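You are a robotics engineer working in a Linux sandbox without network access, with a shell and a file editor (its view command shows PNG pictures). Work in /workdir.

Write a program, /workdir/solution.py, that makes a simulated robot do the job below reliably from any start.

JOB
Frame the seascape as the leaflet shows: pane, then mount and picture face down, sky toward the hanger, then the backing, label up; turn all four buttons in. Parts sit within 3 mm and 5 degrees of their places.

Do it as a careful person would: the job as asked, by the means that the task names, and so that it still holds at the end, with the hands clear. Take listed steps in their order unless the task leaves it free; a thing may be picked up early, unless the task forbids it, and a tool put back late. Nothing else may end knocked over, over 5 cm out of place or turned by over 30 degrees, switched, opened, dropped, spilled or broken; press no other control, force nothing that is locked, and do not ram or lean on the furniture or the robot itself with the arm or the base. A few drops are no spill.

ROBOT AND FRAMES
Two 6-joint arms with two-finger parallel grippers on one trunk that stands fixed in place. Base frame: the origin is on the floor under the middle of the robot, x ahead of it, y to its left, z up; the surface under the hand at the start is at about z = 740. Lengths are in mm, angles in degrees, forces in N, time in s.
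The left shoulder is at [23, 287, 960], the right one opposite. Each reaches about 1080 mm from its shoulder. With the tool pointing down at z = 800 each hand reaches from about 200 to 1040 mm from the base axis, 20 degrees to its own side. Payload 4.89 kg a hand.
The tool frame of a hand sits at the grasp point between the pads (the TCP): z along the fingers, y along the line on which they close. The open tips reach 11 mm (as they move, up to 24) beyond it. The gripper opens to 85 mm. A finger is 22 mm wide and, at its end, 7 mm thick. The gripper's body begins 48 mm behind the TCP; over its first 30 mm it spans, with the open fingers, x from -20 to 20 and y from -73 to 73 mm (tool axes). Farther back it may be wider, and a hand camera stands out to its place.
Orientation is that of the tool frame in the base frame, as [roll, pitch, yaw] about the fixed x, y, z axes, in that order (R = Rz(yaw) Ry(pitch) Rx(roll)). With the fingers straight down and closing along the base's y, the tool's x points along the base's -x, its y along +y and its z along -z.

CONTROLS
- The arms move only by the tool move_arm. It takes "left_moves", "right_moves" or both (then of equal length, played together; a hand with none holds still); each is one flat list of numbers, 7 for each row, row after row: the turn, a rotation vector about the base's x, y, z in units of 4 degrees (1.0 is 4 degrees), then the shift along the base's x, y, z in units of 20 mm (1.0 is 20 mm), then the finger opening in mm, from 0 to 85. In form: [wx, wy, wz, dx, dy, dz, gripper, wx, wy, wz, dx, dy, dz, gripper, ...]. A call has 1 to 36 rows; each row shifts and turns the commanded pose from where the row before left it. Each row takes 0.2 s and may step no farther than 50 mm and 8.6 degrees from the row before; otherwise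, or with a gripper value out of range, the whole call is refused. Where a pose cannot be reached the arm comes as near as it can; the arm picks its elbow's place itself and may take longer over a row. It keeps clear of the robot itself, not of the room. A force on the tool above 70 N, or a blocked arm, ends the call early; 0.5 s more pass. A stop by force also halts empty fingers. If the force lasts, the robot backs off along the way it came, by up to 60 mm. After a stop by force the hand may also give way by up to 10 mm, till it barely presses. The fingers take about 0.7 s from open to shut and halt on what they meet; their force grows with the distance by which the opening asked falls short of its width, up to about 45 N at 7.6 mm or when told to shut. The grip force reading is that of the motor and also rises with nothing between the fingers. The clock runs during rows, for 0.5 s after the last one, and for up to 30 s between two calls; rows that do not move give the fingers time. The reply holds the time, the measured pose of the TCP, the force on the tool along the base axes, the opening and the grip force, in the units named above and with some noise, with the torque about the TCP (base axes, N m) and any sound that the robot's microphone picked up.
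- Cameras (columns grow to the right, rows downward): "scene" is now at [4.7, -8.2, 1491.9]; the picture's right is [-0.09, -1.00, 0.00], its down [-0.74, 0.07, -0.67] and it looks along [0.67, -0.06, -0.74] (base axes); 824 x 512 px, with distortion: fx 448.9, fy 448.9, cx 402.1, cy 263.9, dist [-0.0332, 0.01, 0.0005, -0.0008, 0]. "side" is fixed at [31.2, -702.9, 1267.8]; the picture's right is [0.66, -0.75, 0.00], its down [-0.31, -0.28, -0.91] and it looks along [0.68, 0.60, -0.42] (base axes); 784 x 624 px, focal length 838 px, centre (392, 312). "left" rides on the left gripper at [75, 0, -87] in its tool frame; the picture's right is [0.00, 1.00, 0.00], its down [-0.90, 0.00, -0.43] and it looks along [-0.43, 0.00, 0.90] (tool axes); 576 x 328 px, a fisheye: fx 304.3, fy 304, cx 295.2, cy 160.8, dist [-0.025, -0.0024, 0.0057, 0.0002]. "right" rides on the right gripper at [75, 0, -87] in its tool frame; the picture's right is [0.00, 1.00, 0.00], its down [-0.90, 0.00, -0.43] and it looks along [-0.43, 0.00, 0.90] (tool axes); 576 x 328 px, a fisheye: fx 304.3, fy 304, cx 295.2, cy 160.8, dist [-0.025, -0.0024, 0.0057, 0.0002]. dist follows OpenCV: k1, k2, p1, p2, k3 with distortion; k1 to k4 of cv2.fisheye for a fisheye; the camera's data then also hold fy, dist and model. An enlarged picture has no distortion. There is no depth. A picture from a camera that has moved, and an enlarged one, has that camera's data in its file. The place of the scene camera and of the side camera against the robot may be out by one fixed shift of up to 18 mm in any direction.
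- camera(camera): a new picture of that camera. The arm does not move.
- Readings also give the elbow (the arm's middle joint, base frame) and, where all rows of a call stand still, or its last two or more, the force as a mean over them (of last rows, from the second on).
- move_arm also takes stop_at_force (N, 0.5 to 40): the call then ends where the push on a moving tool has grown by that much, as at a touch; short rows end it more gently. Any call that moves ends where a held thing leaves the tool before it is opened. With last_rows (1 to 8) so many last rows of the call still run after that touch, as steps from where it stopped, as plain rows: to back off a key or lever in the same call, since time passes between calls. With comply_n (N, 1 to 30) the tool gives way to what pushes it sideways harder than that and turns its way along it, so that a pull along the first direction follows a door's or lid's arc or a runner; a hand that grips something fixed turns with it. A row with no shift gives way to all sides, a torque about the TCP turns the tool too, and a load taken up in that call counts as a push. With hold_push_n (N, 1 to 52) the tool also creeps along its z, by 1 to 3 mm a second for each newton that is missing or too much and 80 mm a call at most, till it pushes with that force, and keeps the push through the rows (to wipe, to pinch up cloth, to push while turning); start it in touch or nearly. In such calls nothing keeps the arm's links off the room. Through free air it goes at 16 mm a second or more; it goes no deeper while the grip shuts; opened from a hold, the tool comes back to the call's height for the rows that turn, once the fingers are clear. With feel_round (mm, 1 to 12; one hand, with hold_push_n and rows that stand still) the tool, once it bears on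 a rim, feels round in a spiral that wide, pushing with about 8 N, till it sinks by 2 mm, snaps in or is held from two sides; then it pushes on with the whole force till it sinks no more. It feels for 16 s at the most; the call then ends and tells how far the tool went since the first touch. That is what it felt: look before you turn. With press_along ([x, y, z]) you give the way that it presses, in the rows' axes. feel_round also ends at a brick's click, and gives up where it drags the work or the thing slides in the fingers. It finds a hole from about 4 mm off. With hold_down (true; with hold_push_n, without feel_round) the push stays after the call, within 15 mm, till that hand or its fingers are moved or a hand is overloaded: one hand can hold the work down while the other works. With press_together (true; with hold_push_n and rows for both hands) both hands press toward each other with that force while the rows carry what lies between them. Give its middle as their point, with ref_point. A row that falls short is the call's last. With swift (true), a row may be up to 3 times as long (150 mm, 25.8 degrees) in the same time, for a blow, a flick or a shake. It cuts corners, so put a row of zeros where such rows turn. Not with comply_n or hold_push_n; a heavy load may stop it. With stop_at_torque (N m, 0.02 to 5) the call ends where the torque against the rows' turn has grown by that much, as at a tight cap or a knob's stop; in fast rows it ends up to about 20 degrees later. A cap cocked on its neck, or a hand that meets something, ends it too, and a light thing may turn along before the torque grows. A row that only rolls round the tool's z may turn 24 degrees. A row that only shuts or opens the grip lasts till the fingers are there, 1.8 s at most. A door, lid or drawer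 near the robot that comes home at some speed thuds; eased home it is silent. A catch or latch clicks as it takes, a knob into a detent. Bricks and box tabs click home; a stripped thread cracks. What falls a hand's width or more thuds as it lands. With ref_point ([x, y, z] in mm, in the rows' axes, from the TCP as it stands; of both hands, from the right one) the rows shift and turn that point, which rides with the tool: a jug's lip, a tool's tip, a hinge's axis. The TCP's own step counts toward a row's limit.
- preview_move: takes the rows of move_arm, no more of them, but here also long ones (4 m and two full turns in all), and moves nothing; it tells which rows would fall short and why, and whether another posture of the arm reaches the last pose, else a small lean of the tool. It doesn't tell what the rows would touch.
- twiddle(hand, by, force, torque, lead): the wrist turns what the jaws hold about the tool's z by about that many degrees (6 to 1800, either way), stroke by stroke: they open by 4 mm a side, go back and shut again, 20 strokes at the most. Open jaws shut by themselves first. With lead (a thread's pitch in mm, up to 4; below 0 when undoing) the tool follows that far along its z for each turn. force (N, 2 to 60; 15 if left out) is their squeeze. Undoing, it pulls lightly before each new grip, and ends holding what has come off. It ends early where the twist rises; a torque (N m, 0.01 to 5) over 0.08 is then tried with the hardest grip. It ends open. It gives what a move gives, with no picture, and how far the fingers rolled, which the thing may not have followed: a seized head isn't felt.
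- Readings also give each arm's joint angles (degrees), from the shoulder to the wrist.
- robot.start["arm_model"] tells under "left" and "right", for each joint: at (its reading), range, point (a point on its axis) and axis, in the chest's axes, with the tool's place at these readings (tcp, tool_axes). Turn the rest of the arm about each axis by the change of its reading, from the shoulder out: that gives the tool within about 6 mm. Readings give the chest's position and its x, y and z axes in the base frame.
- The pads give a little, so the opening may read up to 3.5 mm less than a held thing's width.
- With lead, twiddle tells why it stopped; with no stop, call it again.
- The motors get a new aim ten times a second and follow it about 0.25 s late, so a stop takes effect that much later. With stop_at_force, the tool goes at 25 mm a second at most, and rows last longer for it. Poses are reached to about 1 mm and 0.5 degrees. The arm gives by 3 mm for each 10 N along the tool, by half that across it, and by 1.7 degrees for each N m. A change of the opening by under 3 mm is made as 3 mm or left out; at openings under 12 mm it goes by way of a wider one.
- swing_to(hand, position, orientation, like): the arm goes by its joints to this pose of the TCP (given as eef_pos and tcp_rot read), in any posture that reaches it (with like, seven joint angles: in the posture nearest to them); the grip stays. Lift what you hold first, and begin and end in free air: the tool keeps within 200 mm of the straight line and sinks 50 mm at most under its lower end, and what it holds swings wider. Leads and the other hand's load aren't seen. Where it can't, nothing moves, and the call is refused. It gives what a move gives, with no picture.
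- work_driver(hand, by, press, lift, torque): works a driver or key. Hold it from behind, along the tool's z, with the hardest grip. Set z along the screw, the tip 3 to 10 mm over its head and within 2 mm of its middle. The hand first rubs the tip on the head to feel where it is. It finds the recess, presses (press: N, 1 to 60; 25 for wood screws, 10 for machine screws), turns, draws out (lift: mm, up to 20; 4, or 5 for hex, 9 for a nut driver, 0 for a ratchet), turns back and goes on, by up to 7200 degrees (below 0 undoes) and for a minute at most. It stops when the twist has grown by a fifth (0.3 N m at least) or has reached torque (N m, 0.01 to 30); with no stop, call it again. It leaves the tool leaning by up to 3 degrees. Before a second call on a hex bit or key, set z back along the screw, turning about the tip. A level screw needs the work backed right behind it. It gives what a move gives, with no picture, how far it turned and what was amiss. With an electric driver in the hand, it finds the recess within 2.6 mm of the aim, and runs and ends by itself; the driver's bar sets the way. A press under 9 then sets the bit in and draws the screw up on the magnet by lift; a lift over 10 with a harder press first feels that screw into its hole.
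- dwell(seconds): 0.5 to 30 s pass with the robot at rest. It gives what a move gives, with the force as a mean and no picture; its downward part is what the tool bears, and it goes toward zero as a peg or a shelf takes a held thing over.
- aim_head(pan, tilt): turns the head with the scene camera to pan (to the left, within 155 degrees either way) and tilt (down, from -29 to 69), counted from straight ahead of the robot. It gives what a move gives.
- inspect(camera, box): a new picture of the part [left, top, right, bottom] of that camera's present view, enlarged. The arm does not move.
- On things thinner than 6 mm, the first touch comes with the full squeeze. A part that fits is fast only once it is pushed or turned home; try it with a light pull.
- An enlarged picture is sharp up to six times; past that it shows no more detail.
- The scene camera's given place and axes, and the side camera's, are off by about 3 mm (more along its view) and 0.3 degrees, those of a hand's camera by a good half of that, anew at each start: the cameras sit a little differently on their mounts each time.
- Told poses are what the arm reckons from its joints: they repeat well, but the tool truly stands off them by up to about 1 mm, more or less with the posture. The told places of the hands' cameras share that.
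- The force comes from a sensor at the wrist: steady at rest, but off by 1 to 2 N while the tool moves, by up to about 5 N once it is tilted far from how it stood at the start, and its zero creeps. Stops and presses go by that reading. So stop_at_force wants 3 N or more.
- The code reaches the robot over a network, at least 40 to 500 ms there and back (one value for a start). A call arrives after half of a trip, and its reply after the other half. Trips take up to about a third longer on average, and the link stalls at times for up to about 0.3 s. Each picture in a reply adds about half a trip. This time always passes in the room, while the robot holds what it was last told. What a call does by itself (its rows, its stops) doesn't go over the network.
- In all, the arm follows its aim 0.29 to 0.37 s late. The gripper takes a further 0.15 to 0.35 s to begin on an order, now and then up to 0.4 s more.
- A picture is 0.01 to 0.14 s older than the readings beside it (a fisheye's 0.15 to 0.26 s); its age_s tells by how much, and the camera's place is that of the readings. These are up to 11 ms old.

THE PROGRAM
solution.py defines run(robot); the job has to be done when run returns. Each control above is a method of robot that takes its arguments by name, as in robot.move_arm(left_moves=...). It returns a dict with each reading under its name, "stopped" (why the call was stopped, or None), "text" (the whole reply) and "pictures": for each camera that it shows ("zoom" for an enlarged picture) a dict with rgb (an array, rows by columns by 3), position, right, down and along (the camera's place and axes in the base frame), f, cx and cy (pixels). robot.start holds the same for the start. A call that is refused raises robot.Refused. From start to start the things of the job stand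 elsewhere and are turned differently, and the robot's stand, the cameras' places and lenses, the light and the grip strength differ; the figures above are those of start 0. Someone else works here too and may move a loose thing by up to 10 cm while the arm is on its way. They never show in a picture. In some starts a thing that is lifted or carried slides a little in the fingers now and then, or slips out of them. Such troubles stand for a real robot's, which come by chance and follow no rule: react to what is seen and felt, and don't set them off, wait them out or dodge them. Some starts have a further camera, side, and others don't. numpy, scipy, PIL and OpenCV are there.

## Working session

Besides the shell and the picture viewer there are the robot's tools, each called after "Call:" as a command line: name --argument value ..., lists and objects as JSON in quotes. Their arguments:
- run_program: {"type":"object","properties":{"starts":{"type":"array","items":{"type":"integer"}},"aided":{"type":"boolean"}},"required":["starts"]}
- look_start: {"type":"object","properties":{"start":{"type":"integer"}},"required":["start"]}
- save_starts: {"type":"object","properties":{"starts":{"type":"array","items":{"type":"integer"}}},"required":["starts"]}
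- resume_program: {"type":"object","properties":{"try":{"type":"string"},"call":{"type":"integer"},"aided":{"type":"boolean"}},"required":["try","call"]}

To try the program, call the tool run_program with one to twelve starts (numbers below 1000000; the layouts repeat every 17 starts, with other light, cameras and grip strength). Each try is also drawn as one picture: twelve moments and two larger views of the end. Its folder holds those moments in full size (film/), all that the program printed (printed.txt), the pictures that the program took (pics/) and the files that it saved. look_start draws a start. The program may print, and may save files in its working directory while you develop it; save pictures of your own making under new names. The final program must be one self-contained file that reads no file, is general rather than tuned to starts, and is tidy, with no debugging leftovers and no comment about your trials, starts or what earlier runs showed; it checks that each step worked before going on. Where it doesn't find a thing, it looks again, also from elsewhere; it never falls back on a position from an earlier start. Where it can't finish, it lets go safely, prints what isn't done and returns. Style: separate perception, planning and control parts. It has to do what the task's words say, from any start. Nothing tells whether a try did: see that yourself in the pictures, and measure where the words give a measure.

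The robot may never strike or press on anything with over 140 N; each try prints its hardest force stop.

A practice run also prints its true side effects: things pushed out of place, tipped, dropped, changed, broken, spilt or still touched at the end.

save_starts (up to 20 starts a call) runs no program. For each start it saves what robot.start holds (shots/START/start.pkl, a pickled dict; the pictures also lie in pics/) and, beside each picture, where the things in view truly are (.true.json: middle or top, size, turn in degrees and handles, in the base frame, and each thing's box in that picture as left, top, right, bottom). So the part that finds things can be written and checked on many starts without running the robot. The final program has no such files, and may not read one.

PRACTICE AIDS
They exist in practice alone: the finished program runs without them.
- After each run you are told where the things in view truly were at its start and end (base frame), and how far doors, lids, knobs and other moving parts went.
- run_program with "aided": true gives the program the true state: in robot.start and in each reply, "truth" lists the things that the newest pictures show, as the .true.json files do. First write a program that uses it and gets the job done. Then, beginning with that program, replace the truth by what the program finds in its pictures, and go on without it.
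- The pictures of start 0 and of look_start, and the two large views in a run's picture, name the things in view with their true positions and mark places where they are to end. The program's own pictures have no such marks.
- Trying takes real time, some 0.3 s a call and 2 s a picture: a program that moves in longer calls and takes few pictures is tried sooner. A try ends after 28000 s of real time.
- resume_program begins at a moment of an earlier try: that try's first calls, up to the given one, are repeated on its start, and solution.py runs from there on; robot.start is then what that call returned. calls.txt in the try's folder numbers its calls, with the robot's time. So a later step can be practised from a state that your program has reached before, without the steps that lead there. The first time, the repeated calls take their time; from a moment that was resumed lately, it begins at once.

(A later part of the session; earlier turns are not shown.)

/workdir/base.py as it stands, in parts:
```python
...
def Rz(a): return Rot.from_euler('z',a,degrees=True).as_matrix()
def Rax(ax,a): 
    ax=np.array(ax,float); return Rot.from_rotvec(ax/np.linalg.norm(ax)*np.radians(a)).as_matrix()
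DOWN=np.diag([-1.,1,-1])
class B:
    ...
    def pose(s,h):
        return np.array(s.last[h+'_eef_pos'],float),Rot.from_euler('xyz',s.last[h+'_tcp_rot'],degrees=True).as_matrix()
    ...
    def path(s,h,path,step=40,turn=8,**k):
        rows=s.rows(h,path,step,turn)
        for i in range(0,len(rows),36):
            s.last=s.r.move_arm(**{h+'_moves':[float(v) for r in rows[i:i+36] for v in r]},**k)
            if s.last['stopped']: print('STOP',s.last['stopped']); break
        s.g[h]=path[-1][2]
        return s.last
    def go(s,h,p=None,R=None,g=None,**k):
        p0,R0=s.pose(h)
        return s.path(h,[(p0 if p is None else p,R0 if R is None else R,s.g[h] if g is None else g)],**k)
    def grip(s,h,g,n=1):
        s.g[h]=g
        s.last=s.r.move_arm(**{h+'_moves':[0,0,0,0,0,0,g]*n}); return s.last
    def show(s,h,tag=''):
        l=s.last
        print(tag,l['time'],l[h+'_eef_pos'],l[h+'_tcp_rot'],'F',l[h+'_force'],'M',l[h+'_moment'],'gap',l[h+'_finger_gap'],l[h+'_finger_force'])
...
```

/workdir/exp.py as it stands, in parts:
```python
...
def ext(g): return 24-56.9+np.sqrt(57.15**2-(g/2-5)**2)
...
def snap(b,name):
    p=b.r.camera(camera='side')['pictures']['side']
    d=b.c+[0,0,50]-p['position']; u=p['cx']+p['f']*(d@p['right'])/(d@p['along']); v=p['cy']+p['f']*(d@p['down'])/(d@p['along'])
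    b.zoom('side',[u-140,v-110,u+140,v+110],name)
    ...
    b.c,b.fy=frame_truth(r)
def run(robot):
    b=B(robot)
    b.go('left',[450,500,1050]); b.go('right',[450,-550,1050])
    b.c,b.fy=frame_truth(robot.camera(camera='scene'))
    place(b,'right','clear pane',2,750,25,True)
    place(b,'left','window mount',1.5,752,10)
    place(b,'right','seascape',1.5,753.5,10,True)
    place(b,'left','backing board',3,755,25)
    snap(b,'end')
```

Call:
run_program --starts '[0]' --aided true

```text
start 0: the program ran to its end; ended at 198 s after 93 calls; force stops 0; side effects: none; picture: runs/005_start0/film.png
truly, at the start (base frame, mm): picture frame middle [612.0, -68.0, 753.0], turned -8.0 degrees; clear pane middle [521.0, -364.0, 813.0], turned -113.0 degrees; window mount middle [541.0, 170.0, 813.0], turned -111.0 degrees; seascape middle [771.0, -364.0, 813.0], turned -58.0 degrees; backing board middle [653.0, 205.0, 813.0], turned -101.0 degrees; far left turn button middle [582.0, 24.0, 766.0], turned to 0.0 degrees (shut 0.0, open 90.0); far right turn button middle [666.0, 12.0, 766.0], turned to 0.0 degrees (shut 0.0, open 90.0); slotted holder middle [653.0, 205.0, 753.0], turned -101.0 degrees; slotted holder middle [539.0, 171.0, 753.0], turned -111.0 degrees; slotted holder middle [519.0, -364.0, 753.0], turned -113.0 degrees; slotted holder middle [769.0, -365.0, 753.0], turned -58.0 degrees; near right turn button middle [645.0, -138.0, 766.0], turned to 0.0 degrees (shut 0.0, open 90.0); near left turn button middle [560.0, -126.0, 766.0], turned to 0.0 degrees (shut 0.0, open 90.0); leaflet middle [937.0, -54.0, 873.0], turned -92.0 degrees
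truly, at the end (base frame, mm): picture frame middle [613.0, -63.0, 753.0], turned -8.0 degrees; clear pane middle [614.0, -53.0, 754.0], turned -8.0 degrees; window mount middle [614.0, -52.0, 755.0], turned -8.0 degrees; seascape middle [614.0, -52.0, 757.0], turned -8.0 degrees; backing board middle [615.0, -53.0, 760.0], turned -8.0 degrees; slotted holder middle [519.0, -364.0, 753.0], turned -113.0 degrees
truly, parts that move: far left turn button turns from 0 (shut) to 90 (open) degrees: 0 at the start, 0 to 0 on the way, 0 at the end; far right turn button turns from 0 (shut) to 90 (open) degrees: 0 at the start, 0 to 0 on the way, 0 at the end; near right turn button turns from 0 (shut) to 90 (open) degrees: 0 at the start, 0 to 0 on the way, 0 at the end; near left turn button turns from 0 (shut) to 90 (open) degrees: 0 at the start, 0 to 0 on the way, 0 at the end
0, 756.0], -8.0, 0, [755.0, 756.0])] (array([613.5, -55.5, 762. ]), np.float64(-8.0))
grip 109.7 [768.8, -364.5, 868.5] [180.0, -0.1, 122.0] F [0.1, -0.1, 0.3] M [0.02, -0.02, 0.03] gap 2.0 38.4
lifted 114.2 [768.7, -365.1, 1028.3] [180.0, -0.1, 122.0] F [0.0, 0.3, -0.6] M [-0.06, 0.01, 0.01] gap 2.0 38.4
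above 120.6 [618.4, -17.6, 896.6] [170.1, 0.2, 171.8] F [-0.2, -0.7, -0.2] M [0.09, -0.03, 0.01] gap 2.0 38.3
STOP stopped in row 14 (right hand): the force on the tool changed by as much as was asked; the commanded pose now lies on the row's line, as far along as the tool got
touch 124.2 [618.8, -18.7, 875.0] [170.2, -0.1, 172.2] F [-0.3, -0.6, 0.3] M [0.05, -0.11, 0.01] gap 2.0 38.0
   expected [618.70836025 -18.44059116 871.80716649]
wall 126.1 [620.1, -10.0, 876.6] [170.0, -0.3, 171.8] F [-1.1, -1.6, -0.1] M [-0.11, -0.04, 0.04] gap 2.0 38.3
open 132.6 [620.2, -10.4, 875.0] [169.9, 0.0, 172.1] F [-0.7, -1.1, 0.2] M [0.12, -0.1, 0.01] gap 85.2 0.2
low 139.7 [610.3, -74.8, 785.7] [169.9, 0.4, 172.1] F [0.2, -0.9, -0.2] M [-0.01, 0.02, 0.01] gap 85.2 0.0
off 143.7 [608.9, -84.9, 785.3] [169.9, 0.4, 172.1] F [-0.4, 0.0, 0.0] M [-0.02, -0.05, 0.0] gap 85.2 0.0
[]
seascape [([614.0, -54.0, 757.0], -8.0, 0, [756.0, 758.0])] (array([613.5, -54.5, 762. ]), np.float64(-8.0))
grip 159.9 [653.1, 205.9, 868.2] [179.9, -0.1, 79.1] F [-0.4, 0.0, 0.2] M [-0.02, -0.07, 0.01] gap 2.8 39.9
lifted 164.3 [652.3, 204.9, 1028.3] [179.9, -0.1, 79.1] F [-0.5, 0.1, -1.5] M [0.01, -0.04, -0.01] gap 2.8 39.3
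above 171.2 [614.4, -48.0, 889.7] [154.9, 0.3, 172.0] F [-0.6, -0.5, 0.8] M [0.05, -0.08, 0.03] gap 2.8 39.8
STOP stopped in row 13 (left hand): the force on the tool changed by as much as was asked; the commanded pose now lies on the row's line, as far along as the tool got
touch 174.6 [614.4, -48.0, 867.4] [154.9, -0.1, 172.0] F [-0.2, -0.2, 1.6] M [0.08, -0.14, 0.08] gap 2.8 39.7
   expected [614.46396118 -47.64105982 864.39086184]
wall 176.5 [616.0, -39.6, 869.4] [155.3, -0.2, 172.0] F [-0.5, -1.8, -0.2] M [-0.06, -0.06, 0.01] gap 2.8 40.0
open 182.3 [615.7, -40.8, 866.8] [154.5, 0.0, 172.0] F [-0.4, -0.5, 0.7] M [0.06, -0.08, 0.05] gap 85.2 0.4
low 186.8 [609.9, -77.2, 795.3] [155.4, 0.0, 172.0] F [-0.2, -0.9, 1.0] M [0.02, -0.03, 0.04] gap 85.2 0.1
off 189.7 [608.8, -86.9, 795.8] [155.4, 0.0, 172.0] F [-0.8, -0.2, 1.3] M [0.03, -0.11, 0.02] gap 85.2 0.2
[]
backing board [([615.0, -53.0, 760.0], -8.0, 0, [758.0, 761.0])] (array([614.5, -52.5, 762. ]), np.float64(-8.0))
```

```bash
cd /workdir; head -24 runs/005_start0/printed.txt | cut -c1-200; cat > tmp/grid.py <<'EOF'
import sys
from PIL import Image
def grid(files,out,cols=4,w=420):
    ims=[Image.open(f).convert('RGB') if isinstance(f,str) else Image.fromarray(f) for f in files]
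    ims=[i.resize((w,int(i.height*w/i.width)),Image.LANCZOS) for i in ims]
    h=max(i.height for i in ims); rows=(len(ims)+cols-1)//cols
    W=Image.new('RGB',(w*cols,h*rows))
    for k,i in enumerate(ims): W.paste(i,((k%cols)*w,(k//cols)*h))
    W.save(out)
if __name__=='__main__': grid(sys.argv[3:],'tmp/a.png',int(sys.argv[1]),int(sys.argv[2]))
EOF
cd /workdir; python3 tmp/grid.py 4 400 runs/005_start0/clea?.png runs/005_start0/seas?.png
```

```text
grip 13.4 [518.9, -364.1, 867.9] [180.0, -0.1, 67.3] F [0.1, 0.2, 0.4] M [0.01, 0.09, 0.02] gap 2.0 38.3
lifted 18.1 [518.6, -364.3, 1028.2] [180.0, -0.2, 67.2] F [0.0, 0.0, -1.0] M [-0.01, 0.01, 0.0] gap 2.0 37.6
above 25.6 [614.5, -50.5, 884.2] [155.0, 0.5, 171.8] F [-0.6, -1.0, -0.1] M [0.09, -0.06, 0.0] gap 2.0 38.4
STOP stopped in row 10 (right hand): the force on the tool changed by as much as was asked; the commanded pose now lies on the row's line, as far along as the tool got
touch 28.4 [614.3, -50.2, 870.3] [154.9, -0.4, 172.4] F [-0.9, -0.7, -0.2] M [0.12, -0.07, -0.05] gap 2.0 38.3
   expected [614.52702801 -50.19231599 859.17955271]
wall 30.3 [616.0, -41.4, 872.0] [154.9, 0.2, 171.9] F [-0.3, -1.5, -0.7] M [0.19, -0.04, 0.0] gap 2.0 38.5
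open 37.5 [615.3, -42.5, 861.6] [154.9, 0.1, 172.0] F [-0.4, -1.5, -0.1] M [0.19, -0.05, -0.01] gap 85.2 0.0
low 43.2 [609.9, -81.2, 792.4] [155.5, 0.1, 172.0] F [-0.4, -0.3, 2.0] M [0.09, -0.01, -0.01] gap 85.2 0.1
off 47.3 [608.9, -91.1, 792.1] [155.5, 0.1, 172.0] F [-0.6, 0.5, 1.5] M [0.04, -0.07, -0.03] gap 85.6 0.0
[]
clear pane [([613.0, -57.0, 754.0], -8.0, 0, [753.0, 755.0])] (array([613.5, -57.5, 762. ]), np.float64(-8.0))
grip 63.5 [539.1, 170.5, 867.3] [-180.0, 0.1, 68.7] F [0.3, 0.4, 0.1] M [-0.05, 0.05, -0.01] gap 1.2 37.1
lifted 68.1 [538.6, 171.5, 1028.6] [-179.9, 0.1, 68.7] F [0.0, 0.1, -0.6] M [-0.01, 0.0, -0.02] gap 1.2 37.4
above 75.3 [618.6, -19.4, 894.5] [170.0, 0.3, 172.2] F [0.0, -0.6, 0.6] M [0.1, 0.0, 0.05] gap 1.2 37.5
STOP stopped in row 11 (left hand): the force on the tool changed by as much as was asked; the commanded pose now lies on the row's line, as far along as the tool got
touch 78.4 [618.1, -20.9, 878.7] [170.0, -0.4, 172.2] F [-0.2, -0.1, 1.5] M [0.05, 0.06, 0.02] gap 1.2 37.4
   expected [618.70836025 -20.44059116 870.30716649]
wall 80.2 [620.1, -12.2, 879.5] [170.2, 0.0, 171.7] F [-0.4, -0.9, 0.6] M [-0.18, 0.06, 0.02] gap 1.2 36.7
open 85.8 [619.7, -12.4, 871.6] [169.7, 0.3, 172.1] F [-0.2, 0.1, 0.9] M [-0.01, -0.04, 0.01] gap 85.2 0.1
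low 91.7 [610.6, -76.1, 786.7] [170.2, -0.2, 172.1] F [0.1, -1.1, 0.6] M [0.0, 0.01, 0.04] gap 85.2 0.6
off 94.8 [609.1, -86.2, 787.0] [170.2, -0.2, 172.1] F [0.6, -0.1, 0.4] M [0.04, 0.07, 0.04] gap 85.2 0.2
[]
window mount [([613.0, -54.0, 756.0], -8.0, 0, [755.0, 756.0])] (array([613.5, -55.5, 762. ]), np.float64(-8.0))
```

View /workdir/tmp/a.png

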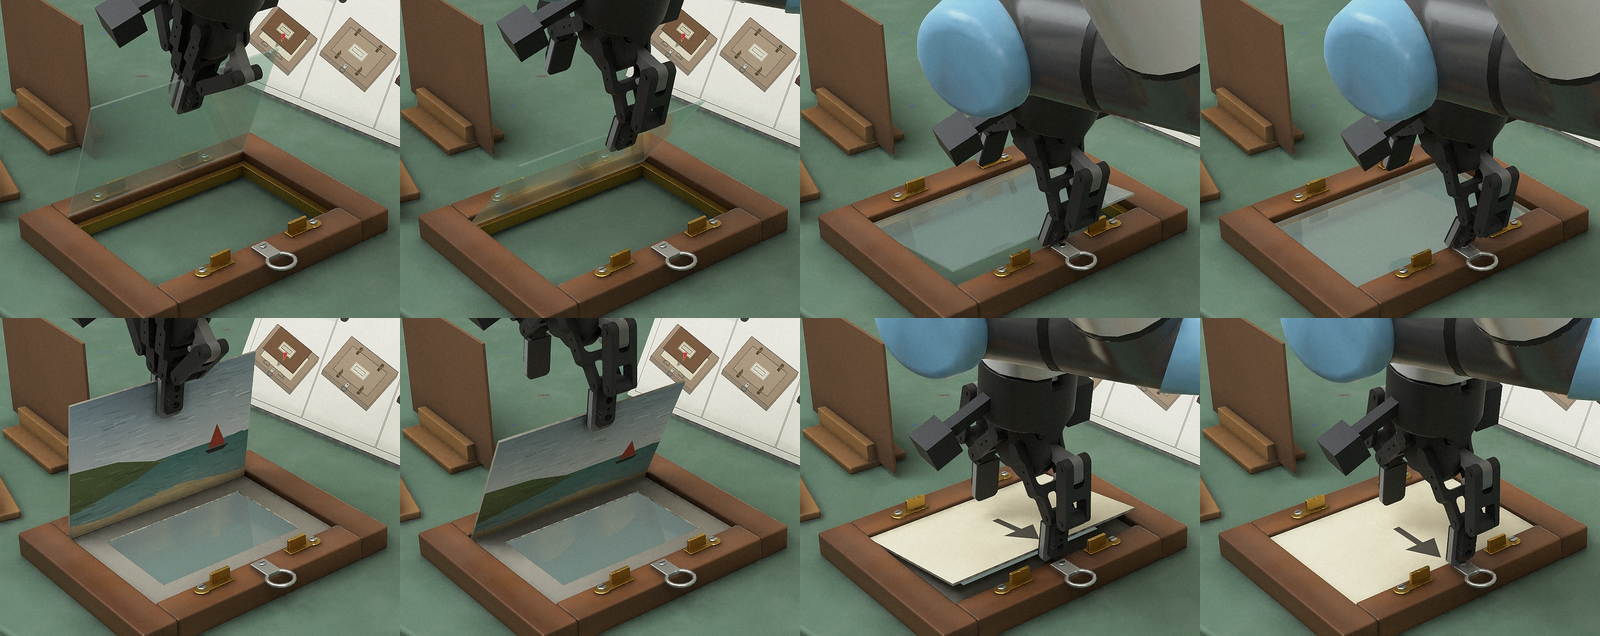

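View /workdir/runs/005_start0/end.png

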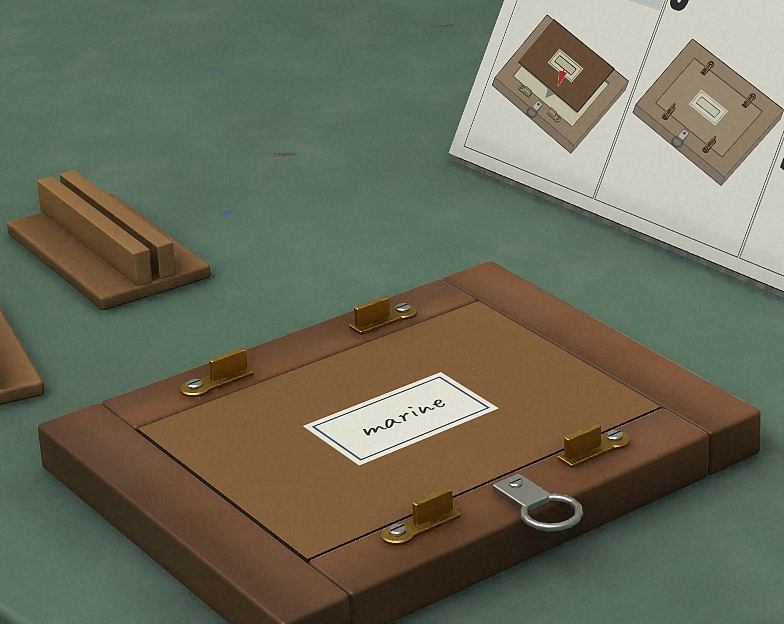

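```bash
cd /workdir; cp exp.py exp_ladder.py; python3 - <<'EOF'
s=open('exp.py').read()
s=s[:s.index('def run')]+'''
def run(robot):
    b=B(robot)
    c,fy=np.array([614.5,-52.5,762]),-8.0; b.c=c
    h='right'
    # finger tip reach against the backing
    for g in(0,20,40,60,85):
        b.go(h,c+[0,0,ext(g)+8],Rz(fy)@DOWN,g); b.grip(h,g)
        b.go(h,c+[0,0,ext(g)-8],step=1.5,stop_at_force=3); b.show(h,'touch %d'%g)
        b.go(h,c+[0,0,50])
    for sx,sy in((-1,-1),(1,-1),(1,1),(-1,1)):
        piv=c+Rz(fy)@[55*sx,76*sy,0]; d=Rz(fy)@[-sx,0,0]
        R=Rz(fy-sx*sy*0)@DOWN
        p=piv+d*18+[0,0,30]
        b.go(h,p+[0,0,30],R,20); b.go(h,p,R,step=5,stop_at_force=5); b.grip(h,0); b.show(h,'grip')
        sg=sx*sy
        for a0 in(0,30,60):
            b.path(h,[(piv+Rz(sg*a)@(p-piv),Rz(sg*a)@R,0) for a in range(a0+3,a0+31,3)]); b.show(h,'turn')
        b.grip(h,20); q,_=b.pose(h); b.go(h,q+[0,0,30])
    b.go(h,[450,-550,1050],DOWN); snap(b,'end')
'''
open('exp.py','w').write(s)
EOF
cat base.py exp.py > solution.py
```

```text
(no output)
```

Call:
resume_program --try "005_start0" --call 93 --aided true

```text
start 0: the program ran to its end; ended at 313 s after 55 calls; force stops 0; side effects: none; picture: runs/006_start0/film.png
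truly, at the start (base frame, mm): picture frame middle [612.0, -68.0, 753.0], turned -8.0 degrees; clear pane middle [521.0, -364.0, 813.0], turned -113.0 degrees; window mount middle [541.0, 170.0, 813.0], turned -111.0 degrees; seascape middle [771.0, -364.0, 813.0], turned -58.0 degrees; backing board middle [653.0, 205.0, 813.0], turned -101.0 degrees; far left turn button middle [582.0, 24.0, 766.0], turned to 0.0 degrees (shut 0.0, open 90.0); far right turn button middle [666.0, 12.0, 766.0], turned to 0.0 degrees (shut 0.0, open 90.0); slotted holder middle [653.0, 205.0, 753.0], turned -101.0 degrees; slotted holder middle [539.0, 171.0, 753.0], turned -111.0 degrees; slotted holder middle [519.0, -364.0, 753.0], turned -113.0 degrees; slotted holder middle [769.0, -365.0, 753.0], turned -58.0 degrees; near right turn button middle [645.0, -138.0, 766.0], turned to 0.0 degrees (shut 0.0, open 90.0); near left turn button middle [560.0, -126.0, 766.0], turned to 0.0 degrees (shut 0.0, open 90.0); leaflet middle [937.0, -54.0, 873.0], turned -92.0 degrees
truly, at the end (base frame, mm): picture frame middle [684.0, -54.0, 753.0], turned -58.0 degrees; clear pane middle [693.0, -48.0, 754.0], turned -58.0 degrees; window mount middle [694.0, -49.0, 755.0], turned -58.0 degrees; seascape middle [694.0, -49.0, 757.0], turned -58.0 degrees; backing board middle [694.0, -49.0, 760.0], turned -58.0 degrees; slotted holder middle [519.0, -364.0, 753.0], turned -113.0 degrees
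truly, parts that move: far left turn button turns from 0 (shut) to 90 (open) degrees: 0 at the start, 0 to 0 on the way, 0 at the end; far right turn button turns from 0 (shut) to 90 (open) degrees: 0 at the start, 0 to 0 on the way, 0 at the end; near right turn button turns from 0 (shut) to 90 (open) degrees: 0 at the start, 0 to 40.1 on the way, 40.1 at the end; near left turn button turns from 0 (shut) to 90 (open) degrees: 0 at the start, 0 to 87.5 on the way, 87.5 at the end
by as much as was asked; the commanded pose now lies on the row's line, as far along as the tool got
touch 40 220.3 [614.5, -52.1, 783.8] [180.0, 0.0, 172.4] F [0.5, 0.1, 0.5] M [-0.01, 0.08, 0.03] gap 40.0 0.0
STOP stopped in row 9 (right hand): the force on the tool changed by as much as was asked; the commanded pose now lies on the row's line, as far along as the tool got
touch 60 226.7 [614.4, -52.1, 780.1] [180.0, 0.0, 171.9] F [-0.2, 0.1, 0.5] M [-0.01, -0.05, 0.01] gap 60.0 0.4
STOP stopped in row 9 (right hand): the force on the tool changed by as much as was asked; the commanded pose now lies on the row's line, as far along as the tool got
touch 85 233.2 [614.6, -52.3, 772.3] [180.0, 0.0, 171.9] F [-0.1, 0.1, 0.9] M [-0.02, -0.02, 0.03] gap 84.8 0.3
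grip 240.0 [568.4, -122.2, 792.2] [180.0, -0.2, 171.9] F [-0.9, -0.2, 0.0] M [-0.03, -0.23, 0.0] gap 3.2 40.9
turn 242.9 [566.1, -113.9, 792.2] [-179.9, 0.0, -158.0] F [-0.8, -2.0, 0.1] M [0.14, -0.11, -0.1] gap 3.2 40.8
turn 245.8 [560.3, -105.9, 792.2] [180.0, 0.1, -128.3] F [-0.9, -0.8, 2.5] M [0.26, -0.04, -0.18] gap 3.2 40.5
turn 248.7 [551.9, -102.5, 792.2] [-179.9, 0.1, -98.0] F [-0.5, 0.1, 2.1] M [0.05, 0.05, -0.17] gap 3.2 40.5
grip 258.4 [640.6, -133.0, 792.0] [-179.9, 0.2, 172.5] F [-0.8, -0.4, 0.0] M [0.02, -0.17, 0.15] gap 3.2 40.8
turn 261.3 [644.0, -124.3, 792.0] [-179.8, 0.0, 142.2] F [0.0, -0.5, -0.1] M [0.1, 0.0, 0.13] gap 3.2 41.0
turn 264.1 [651.7, -119.0, 792.1] [179.8, -0.2, 111.9] F [-1.0, -0.2, -0.3] M [0.13, -0.08, 0.14] gap 3.2 40.3
turn 267.1 [660.3, -117.3, 792.0] [179.8, -0.1, 82.0] F [0.2, -0.5, -0.2] M [0.08, 0.01, 0.18] gap 3.2 40.4
grip 277.1 [662.2, 18.2, 792.1] [-179.7, 0.1, 171.8] F [-0.2, -0.5, -0.1] M [0.07, -0.04, 0.03] gap 0.0 37.0
turn 280.0 [662.6, 8.7, 791.9] [179.7, 0.2, -158.0] F [0.1, -0.1, -0.5] M [0.0, 0.0, 0.01] gap 0.0 36.1
turn 283.1 [668.3, 0.6, 791.6] [-179.9, 0.0, -128.0] F [0.0, 0.2, -0.3] M [-0.03, 0.0, 0.02] gap 0.0 36.5
turn 286.0 [677.0, -2.3, 792.1] [-180.0, -0.1, -98.1] F [-0.1, 0.1, 0.2] M [-0.01, -0.02, 0.02] gap 0.0 36.0
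grip 296.1 [588.7, 27.9, 791.8] [179.8, 0.0, 172.0] F [0.1, -0.1, -0.4] M [0.01, 0.0, 0.02] gap 0.0 36.4
turn 299.0 [584.8, 18.9, 792.2] [179.8, -0.1, 141.7] F [0.4, -0.1, -0.1] M [0.01, 0.05, 0.02] gap 0.0 36.2
turn 301.9 [577.0, 14.5, 792.0] [-179.8, 0.2, 112.2] F [0.4, -0.1, 0.0] M [-0.01, 0.05, 0.03] gap 0.0 36.3
turn 304.8 [568.4, 12.4, 792.0] [-180.0, -0.3, 82.0] F [0.3, -0.6, -0.5] M [0.08, 0.03, 0.02] gap 0.0 36.4
```

```bash
cd /workdir; ls; ls runs; grep touch runs/006_start0/printed.txt | cut -c1-90
```

```text
base.py
exp.py
exp_ladder.py
pics
runs
shots
solution.py
start0
tmp
002_start0
003_start0
004_start0
005_start0
006_start0
touch 0 207.6 [614.9, -52.5, 785.2] [-180.0, 0.0, 171.9] F [-0.2, 0.1, 1.0] M [-0.03, 0.02
touch 20 214.0 [615.0, -52.0, 785.5] [-180.0, 0.0, 171.9] F [0.1, 0.0, 0.3] M [0.0, 0.0, 0
touch 40 220.3 [614.5, -52.1, 783.8] [180.0, 0.0, 172.4] F [0.5, 0.1, 0.5] M [-0.01, 0.08,
touch 60 226.7 [614.4, -52.1, 780.1] [180.0, 0.0, 171.9] F [-0.2, 0.1, 0.5] M [-0.01, -0.0
touch 85 233.2 [614.6, -52.3, 772.3] [180.0, 0.0, 171.9] F [-0.1, 0.1, 0.9] M [-0.02, -0.0
```

View /workdir/runs/006_start0/end.png

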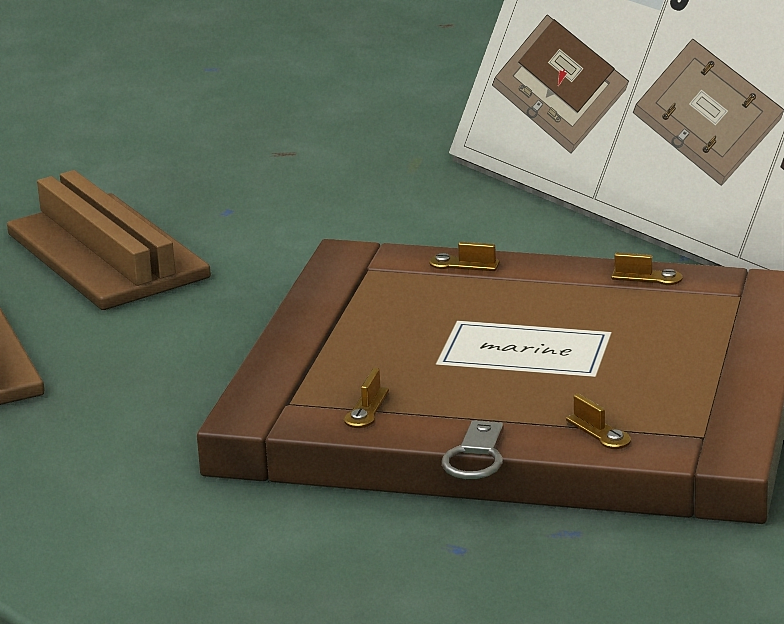

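```bash
cd /workdir; python3 - <<'EOF'
s=open('exp_ladder.py').read()
s=s[:s.index('def run')]+'''
def run(robot):
    b=B(robot)
    c,fy=np.array([614.5,-52.5,762]),-8.0; b.c=c
    h='right'
    out=open('log.txt','w')
    def log(*a): print(*a,file=out)
    b.go(h,c+[0,0,120],Rz(fy)@DOWN,20); b.last=robot.dwell(seconds=1)
    p0,R0=b.pose(h); cp,cR=p0.copy(),R0.copy()
    def rel(w,d,n):
        nonlocal cp,cR
        w=np.array(w,float);d=np.array(d,float)
        b.last=robot.move_arm(right_moves=[*(w/n/4),*(d/n/20),20]*n)
        cp=cp+d; cR=Rot.from_rotvec(w,degrees=True).as_matrix()@cR
        o=[]
        for k in range(2):
            p,R=b.pose(h); o+=[(p-cp).round(1),Rot.from_matrix(R@cR.T).as_rotvec(degrees=True).round(2)]
            if k==0: b.last=robot.dwell(seconds=1)
        log(w,d,*o)
    for w,d,n in[((0,0,0),(0,0,40),2),((0,0,0),(0,0,-40),2),((0,0,0),(0,0,-20),10),((0,0,0),(30,0,0),2),((0,0,0),(-2,0,0),1),((0,0,0),(-1,0,0),1),((0,0,0),(0,30,0),2),((0,0,0),(0,-2,0),1),((0,0,30),(0,0,0),4),((0,0,-15),(0,0,0),8),((15,0,0),(0,0,0),4),((-15,0,0),(0,0,0),4),((0,.3,0),(0,0,0),1),((0,-.3,0),(0,0,0),1)]:
        rel(w,d,n)
    for sx,sy in((-1,-1),(1,-1),(1,1),(-1,1)):
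        piv=c+Rz(fy)@[55*sx,76*sy,0]; d=Rz(fy)@[-sx,0,0]
        R=Rz(fy)@DOWN
        p=piv+d*18+[0,0,28]
        b.go(h,p+[0,0,30],R,20); b.go(h,p,R,step=5,stop_at_force=5); b.grip(h,0); b.show(h,'grip')
        sg=sx*sy
        b.last=robot.move_arm(right_moves=[0,0,0,0,0,0,0]*3,hold_push_n=15); b.show(h,'push')
        p,R=b.pose(h)
        b.path(h,[(piv+Rz(sg*a)@(p-piv),Rz(sg*a)@R,0) for a in range(4,93,4)],hold_push_n=15); b.show(h,'turn')
        log(b.last['text'].split('left_eef')[0], [l for l in b.last['text'].split('\\n')[19:]])
        log([(x['name'],x.get('now'),x['centre']) for x in b.last['truth'] if 'button' in x['name'] or 'frame' in x['name']] if isinstance(b.last['truth'],list) else b.last['truth'])
        b.grip(h,20); q,_=b.pose(h); b.go(h,q+[0,0,30])
    b.go(h,[450,-550,1050],DOWN); snap(b,'end')
'''
open('exp.py','w').write(s)
EOF
cat base.py exp.py > solution.py
```

```text
(no output)
```

Call:
resume_program --try "005_start0" --call 93 --aided true

```text
start 0: the program ran to its end; ended at 323 s after 61 calls; force stops 0; side effects: none; picture: runs/007_start0/film.png
truly, at the start (base frame, mm): picture frame middle [612.0, -68.0, 753.0], turned -8.0 degrees; clear pane middle [521.0, -364.0, 813.0], turned -113.0 degrees; window mount middle [541.0, 170.0, 813.0], turned -111.0 degrees; seascape middle [771.0, -364.0, 813.0], turned -58.0 degrees; backing board middle [653.0, 205.0, 813.0], turned -101.0 degrees; far left turn button middle [582.0, 24.0, 766.0], turned to 0.0 degrees (shut 0.0, open 90.0); far right turn button middle [666.0, 12.0, 766.0], turned to 0.0 degrees (shut 0.0, open 90.0); slotted holder middle [653.0, 205.0, 753.0], turned -101.0 degrees; slotted holder middle [539.0, 171.0,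 753.0], turned -111.0 degrees; slotted holder middle [519.0, -364.0, 753.0], turned -113.0 degrees; slotted holder middle [769.0, -365.0, 753.0], turned -58.0 degrees; near right turn button middle [645.0, -138.0, 766.0], turned to 0.0 degrees (shut 0.0, open 90.0); near left turn button middle [560.0, -126.0, 766.0], turned to 0.0 degrees (shut 0.0, open 90.0); leaflet middle [937.0, -54.0, 873.0], turned -92.0 degrees
truly, at the end (base frame, mm): picture frame middle [614.0, -64.0, 753.0], turned -8.0 degrees; seascape middle [616.0, -53.0, 757.0], turned -8.0 degrees; backing board middle [616.0, -53.0, 760.0], turned -8.0 degrees; slotted holder middle [519.0, -364.0, 753.0], turned -113.0 degrees
truly, parts that move: far left turn button turns from 0 (shut) to 90 (open) degrees: 0 at the start, 0 to 90 on the way, 90 at the end; far right turn button turns from 0 (shut) to 90 (open) degrees: 0 at the start, 0 to 90 on the way, 90 at the end; near right turn button turns from 0 (shut) to 90 (open) degrees: 0 at the start, 0 to 90 on the way, 90 at the end; near left turn button turns from 0 (shut) to 90 (open) degrees: 0 at the start, 0 to 90 on the way, 90 at the end
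grip 256.0 [567.5, -122.5, 790.4] [179.9, -0.1, 171.8] F [-0.6, 0.2, -0.1] M [-0.07, -0.27, 0.06] gap 3.2 40.7
push 257.5 [567.6, -122.5, 790.4] [179.9, -0.1, 171.8] F [-4.6, -2.2, 17.3] M [-0.05, 0.17, 0.07] gap 3.2 40.4
turn 263.1 [551.1, -100.4, 790.3] [-179.7, 0.1, -97.0] F [-2.7, 1.0, 13.8] M [-0.03, 0.1, -0.58] gap 3.6 40.3
grip 273.3 [640.6, -132.8, 790.1] [179.8, 0.5, 172.3] F [-0.4, -0.1, 0.3] M [0.03, 0.24, -0.02] gap 3.2 40.0
push 274.8 [640.9, -132.8, 790.1] [179.8, 0.5, 172.3] F [-5.0, -2.2, 17.1] M [-0.01, 0.34, -0.01] gap 3.2 40.6
turn 280.3 [661.2, -117.5, 789.9] [-180.0, 0.4, 81.1] F [-6.6, -1.1, 14.3] M [0.12, 0.06, 0.44] gap 3.2 40.6
grip 290.4 [662.4, 17.5, 790.3] [179.9, 0.0, 171.9] F [-0.1, 0.0, 0.2] M [0.02, -0.04, -0.03] gap 3.2 40.0
push 292.0 [662.4, 17.5, 790.3] [179.9, 0.0, 171.9] F [-4.6, -2.7, 17.1] M [-0.07, 0.15, -0.04] gap 3.2 40.0
turn 297.5 [678.2, -2.5, 790.3] [180.0, 0.1, -97.1] F [-2.8, -4.0, 14.5] M [-0.01, 0.02, -0.54] gap 3.6 40.5
grip 307.6 [588.6, 27.8, 790.1] [-179.8, -0.2, 171.9] F [-0.8, 0.0, 0.0] M [0.0, -0.19, 0.1] gap 3.2 40.3
push 309.1 [588.7, 27.8, 790.1] [-179.9, -0.1, 171.9] F [-3.8, -3.4, 16.0] M [0.03, 0.31, 0.08] gap 3.2 40.1
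turn 314.6 [569.0, 12.9, 790.2] [179.6, -0.1, 80.9] F [1.9, -2.5, 14.3] M [-0.13, 0.09, 0.62] gap 3.6 40.8
```

```bash
cd /workdir; cut -c1-330 $(ls -d runs/* | tail -1)/log.txt
```

```text
[0. 0. 0.] [ 0.  0. 40.] [-0.6 -0.2  0.7] [-0.01 -0.1  -0.  ] [-0.6 -0.2  0.4] [0. 0. 0.]
[0. 0. 0.] [  0.   0. -40.] [-0.8 -0.2  0.3] [0. 0. 0.] [-0.7 -0.2  0.5] [0. 0. 0.]
[0. 0. 0.] [  0.   0. -20.] [-0.3  0.   0. ] [0. 0. 0.] [-0.3  0.   0.2] [0. 0. 0.]
[0. 0. 0.] [30.  0.  0.] [-0.3  0.1  0.2] [0. 0. 0.] [-0.6  0.1  0. ] [0. 0. 0.]
[0. 0. 0.] [-2.  0.  0.] [-0.5  0.2  0. ] [0. 0. 0.] [-0.5  0.2  0.2] [0. 0. 0.]
[0. 0. 0.] [-1.  0.  0.] [-0.4 -0.5 -0.1] [0. 0. 0.] [-0.3 -0.5  0.1] [0. 0. 0.]
[0. 0. 0.] [ 0. 30.  0.] [-0.3 -0.4  0.3] [-0.1   0.01  0.  ] [-0.3 -0.4  0.3] [0. 0. 0.]
[0. 0. 0.] [ 0. -2.  0.] [-0.7 -0.2  0.2] [0. 0. 0.] [-0.7 -0.1  0.3] [0. 0. 0.]
[ 0.  0. 30.] [0. 0. 0.] [-0.7 -0.1  0.3] [ 0.   0.  -0.3] [-0.7 -0.1  0.3] [-0.  -0.  -0.5]
[  0.   0. -15.] [0. 0. 0.] [-0.8 -0.1  0.3] [ 0.  -0.  -0.1] [-0.8 -0.1  0.3] [ 0. -0.  0.]
[15.  0.  0.] [0. 0. 0.] [-0.8 -0.1  0.3] [-0.08 -0.05 -0.29] [-0.7 -0.2  0.1] [-0.19  0.04 -0.29]
[-15.   0.   0.] [0. 0. 0.] [-0.7  0.1 -0.1] [-0.09 -0.11 -0.3 ] [-0.6  0.2  0.1] [ 0.02 -0.2  -0.3 ]
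[0.  0.3 0. ] [0. 0. 0.] [-0.4  0.2  0.2] [ 0.06  0.01 -0.3 ] [-0.5  0.2  0.1] [ 0.06  0.01 -0.3 ]
[ 0.  -0.3  0. ] [0. 0. 0.] [-0.7  0.2  0. ] [ 0.01 -0.1  -0.3 ] [-0.6  0.2  0.1] [ 0.02 -0.2  -0.3 ]
time: 263.1
 ['chest axes: [[1.0, 0.0, 0.0003], [0.0, 1.0, -0.0001], [-0.0003, 0.0001, 1.0]]', 'head pan, tilt: [-5.2, 47.7]']
[('picture frame', None, [613.0, -63.0, 753.0]), ('near left turn button', 90.0, [551.0, -108.0, 766.0]), ('near right turn button', 0.0, [646.0, -134.0, 766.0]), ('far left turn button', 0.0, [583.0, 28.0, 766.0]), ('far right turn button', 0.0, [667.0, 16.0, 766.0])]
time: 280.3
 ['chest axes: [[1.0, 0.0, 0.0005], [0.0, 1.0, 0.0], [-0.0005, 0.0, 1.0]]', 'head pan, tilt: [-5.2, 47.7]']
[('picture frame', None, [614.0, -63.0, 753.0]), ('near right turn button', 90.0, [661.0, -123.0, 766.0]), ('near left turn button', 90.0, [552.0, -107.0, 766.0]), ('far right turn button', 0.0, [669.0, 17.0, 766.0]), ('far left turn button', 0.0, [584.0, 29.0, 766.0])]
time: 297.5
 ['chest axes: [[1.0, 0.0, 0.0004], [0.0, 1.0, 0.0001], [-0.0004, -0.0001, 1.0]]', 'head pan, tilt: [-5.2, 47.7]']
[('picture frame', None, [615.0, -63.0, 753.0]), ('far right turn button', 90.0, [679.0, 2.0, 766.0]), ('far left turn button', 0.0, [585.0, 29.0, 766.0]), ('near right turn button', 90.0, [661.0, -123.0, 766.0]), ('near left turn button', 90.0, [553.0, -108.0, 766.0])]
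time: 314.6
 ['chest axes: [[1.0, 0.0, 0.0003], [0.0, 1.0, 0.0001], [-0.0003, -0.0001, 1.0]]', 'head pan, tilt: [-5.2, 47.7]']
[('picture frame', None, [615.0, -64.0, 753.0]), ('far left turn button', 90.0, [570.0, 17.0, 766.0]), ('far right turn button', 90.0, [679.0, 2.0, 766.0]), ('near left turn button', 90.0, [553.0, -109.0, 766.0]), ('near right turn button', 90.0, [662.0, -124.0, 766.0])]
```

```bash
cd /workdir; cat > exp.py <<'EOF'
import json
UP=np.array([0,0,1.])
def ext(g): return np.interp(g,[0,20,40,60,85],[24.2,24.5,22.8,19.1,11.3])
def heading(R): return np.degrees(np.arctan2(-R[1,0],-R[0,0]))
def turn_path(p0,h0,p1,h1,g):
    n=int(max(1,abs(h1-h0)//30+1))
    return [(p0+(p1-p0)*i/n,Rz(h0+(h1-h0)*i/n)@DOWN,g) for i in range(1,n+1)]
def wrap(a): return (a+180)%360-180
KNOWN={}
class Spy:
    def __init__(s,r): s.r=r; s.start=r.start; s.Refused=r.Refused; s.f=open('log.jsonl','w'); s.tag=''; s.note(r.start,'start')
    def note(s,o,n):
        T=o.get('truth') or []
        for x in T:
            if x['name']!='slotted holder': KNOWN[x['name']]=x
        H=[x for x in T if x['name']=='slotted holder']
        KNOWN['H']=H+[x for x in KNOWN.get('H',[]) if all(np.linalg.norm(np.subtract(x['centre'],y['centre']))>60 for y in H)]
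        s.f.write(json.dumps(dict(call=n,tag=s.tag,r={k:v for k,v in o.items() if k not in('pictures','arm_model')}))+'\n'); s.f.flush()
    def __getattr__(s,n):
        def f(**k):
            o=getattr(s.r,n)(**k); s.note(o,n); return o
        return f
def frame_truth():
    f=KNOWN['picture frame']; fy=f['yaw']
    c=np.array(f['centre'])+Rz(fy)@[0,10.6,9]
    L=[(0,-10.6)];W=[f['centre'][:2]]
    for n,l in(('far left',(-55,76)),('far right',(55,76)),('near left',(-55,-76)),('near right',(55,-76))):
        x=KNOWN.get(n+' turn button')
        if x and np.linalg.norm(c+Rz(fy)@[*l,0]-x['pivot'])<2.2: L.append(l);W.append(x['pivot'][:2])
    L=np.array(L)@[1,1j];W=np.array(W)@[1,1j]
    q=((W-W.mean())*np.conj(L-L.mean())).sum()+5000*np.exp(1j*np.radians(fy)); q/=abs(q)
    c=W.mean()-q*L.mean()
    return np.array([c.real,c.imag,762]),np.degrees(np.angle(q))
def place(b,h,name,t,floor,phi):
    def tag(x): b.r.tag=h+'|'+name+'|'+x
    tag('look'); b.r.camera(camera='scene')
    c,fy=frame_truth()
    al=-25 if h=='left' else 25
    k=0 if abs(wrap(fy-al))<=90 else 180
    for i in range(2):
        s=KNOWN[name]; sc=np.array(s['centre']); sy=s['yaw']
        top=sc+[0,0,65]+Rz(sy)@[0,-(2 if s['tilt']!=90 else 0),0]
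        hg=wrap(sy+k); p,R=b.pose(h); tag('approach')
        b.path(h,turn_path(p,heading(R),top+[0,0,50],hg,40))
    hf=al+wrap(fy+k-al)
    tag('down'); b.go(h,top+[0,0,-10],step=15); tag('grip'); b.grip(h,0)
    tag('lift1'); b.go(h,top+[0,0,20],step=5); tag('lift2'); b.go(h,top+[0,0,85],step=20)
    if name in('clear pane','window mount'): b.go(h,top+[0,0,135],step=20)
    for i in range(2):
        c,fy=frame_truth(); hf=al+wrap(fy+k-al)
        u=Rz(fy)@[0,-1,0]; ax=Rz(fy)@[1,0,0]; wall=np.array([c[0],c[1],floor])-66*u
        T=Rax(ax,phi); Rv=Rz(hf)@DOWN; R=T@Rv
        zt=R[:,2]; n=T@u
        p,Q=b.pose(h); tag('carry%d'%i)
        b.path(h,turn_path(p,hg if i==0 else hf,wall+u*40+[0,0,p[2]-floor],hf,0),step=25,turn=6)
    def hold(du,dz,y=0):
        f=wall+u*(du+t*np.cos(np.radians(phi)))+UP*dz
        return f+Rz(y)@(-n*t/2-zt*120),Rz(y)@R,0
    tag('above'); b.path(h,[hold(28,25,14)],step=20,turn=3)
    tag('touch'); b.path(h,[hold(28,-3,14)],step=2,stop_at_force=4)
    dz=b.pose(h)[0][2]-hold(28,0,14)[0][2]; print(name,'dz',round(dz,1))
    dz=min(dz,1.5)
    tag('unyaw'); b.path(h,[hold(28-20*i/5,dz+.7,14-14*i/5) for i in range(1,6)],step=3,turn=2)
    tag('wall'); b.path(h,[hold(-1,dz+.5)],step=2)
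    tag('open'); b.grip(h,20); b.grip(h,85)
    def lad(a,d):
        a=np.radians(a); E=wall+u*(t*np.cos(a)+130*np.sin(a))+UP*130*np.cos(a)
        return E-n*42.5-zt*(ext(85)-d)
    a0=phi+19
    tag('ladder'); b.path(h,[(lad(a,np.interp(a,[a0,80],[13,7])),R,85) for a in np.arange(a0+2,80.1,2)])
    p,_=b.pose(h)
    tag('off'); b.go(h,p+u*10,step=1)
    p,_=b.pose(h); tag('away')
    b.go(h,p+UP*160,Rv)
    p,R=b.pose(h)
    b.path(h,turn_path(p,hf,np.array([450,500 if h=='left' else -500,1000]),0,85))
def run(robot):
    b=B(Spy(robot))
    b.go('left',[450,500,1050]); b.go('right',[450,-500,1050])
    place(b,'right','clear pane',2,753,10)
    place(b,'left','window mount',1.5,755,10)
    place(b,'right','seascape',1.5,756.5,10)
    place(b,'left','backing board',3,758,10)
    b.r.camera(camera='scene')
EOF
cat base.py exp.py | sed "s/print('STOP',s.last\['stopped'\]); //" > solution.py
```

```text
(no output)
```

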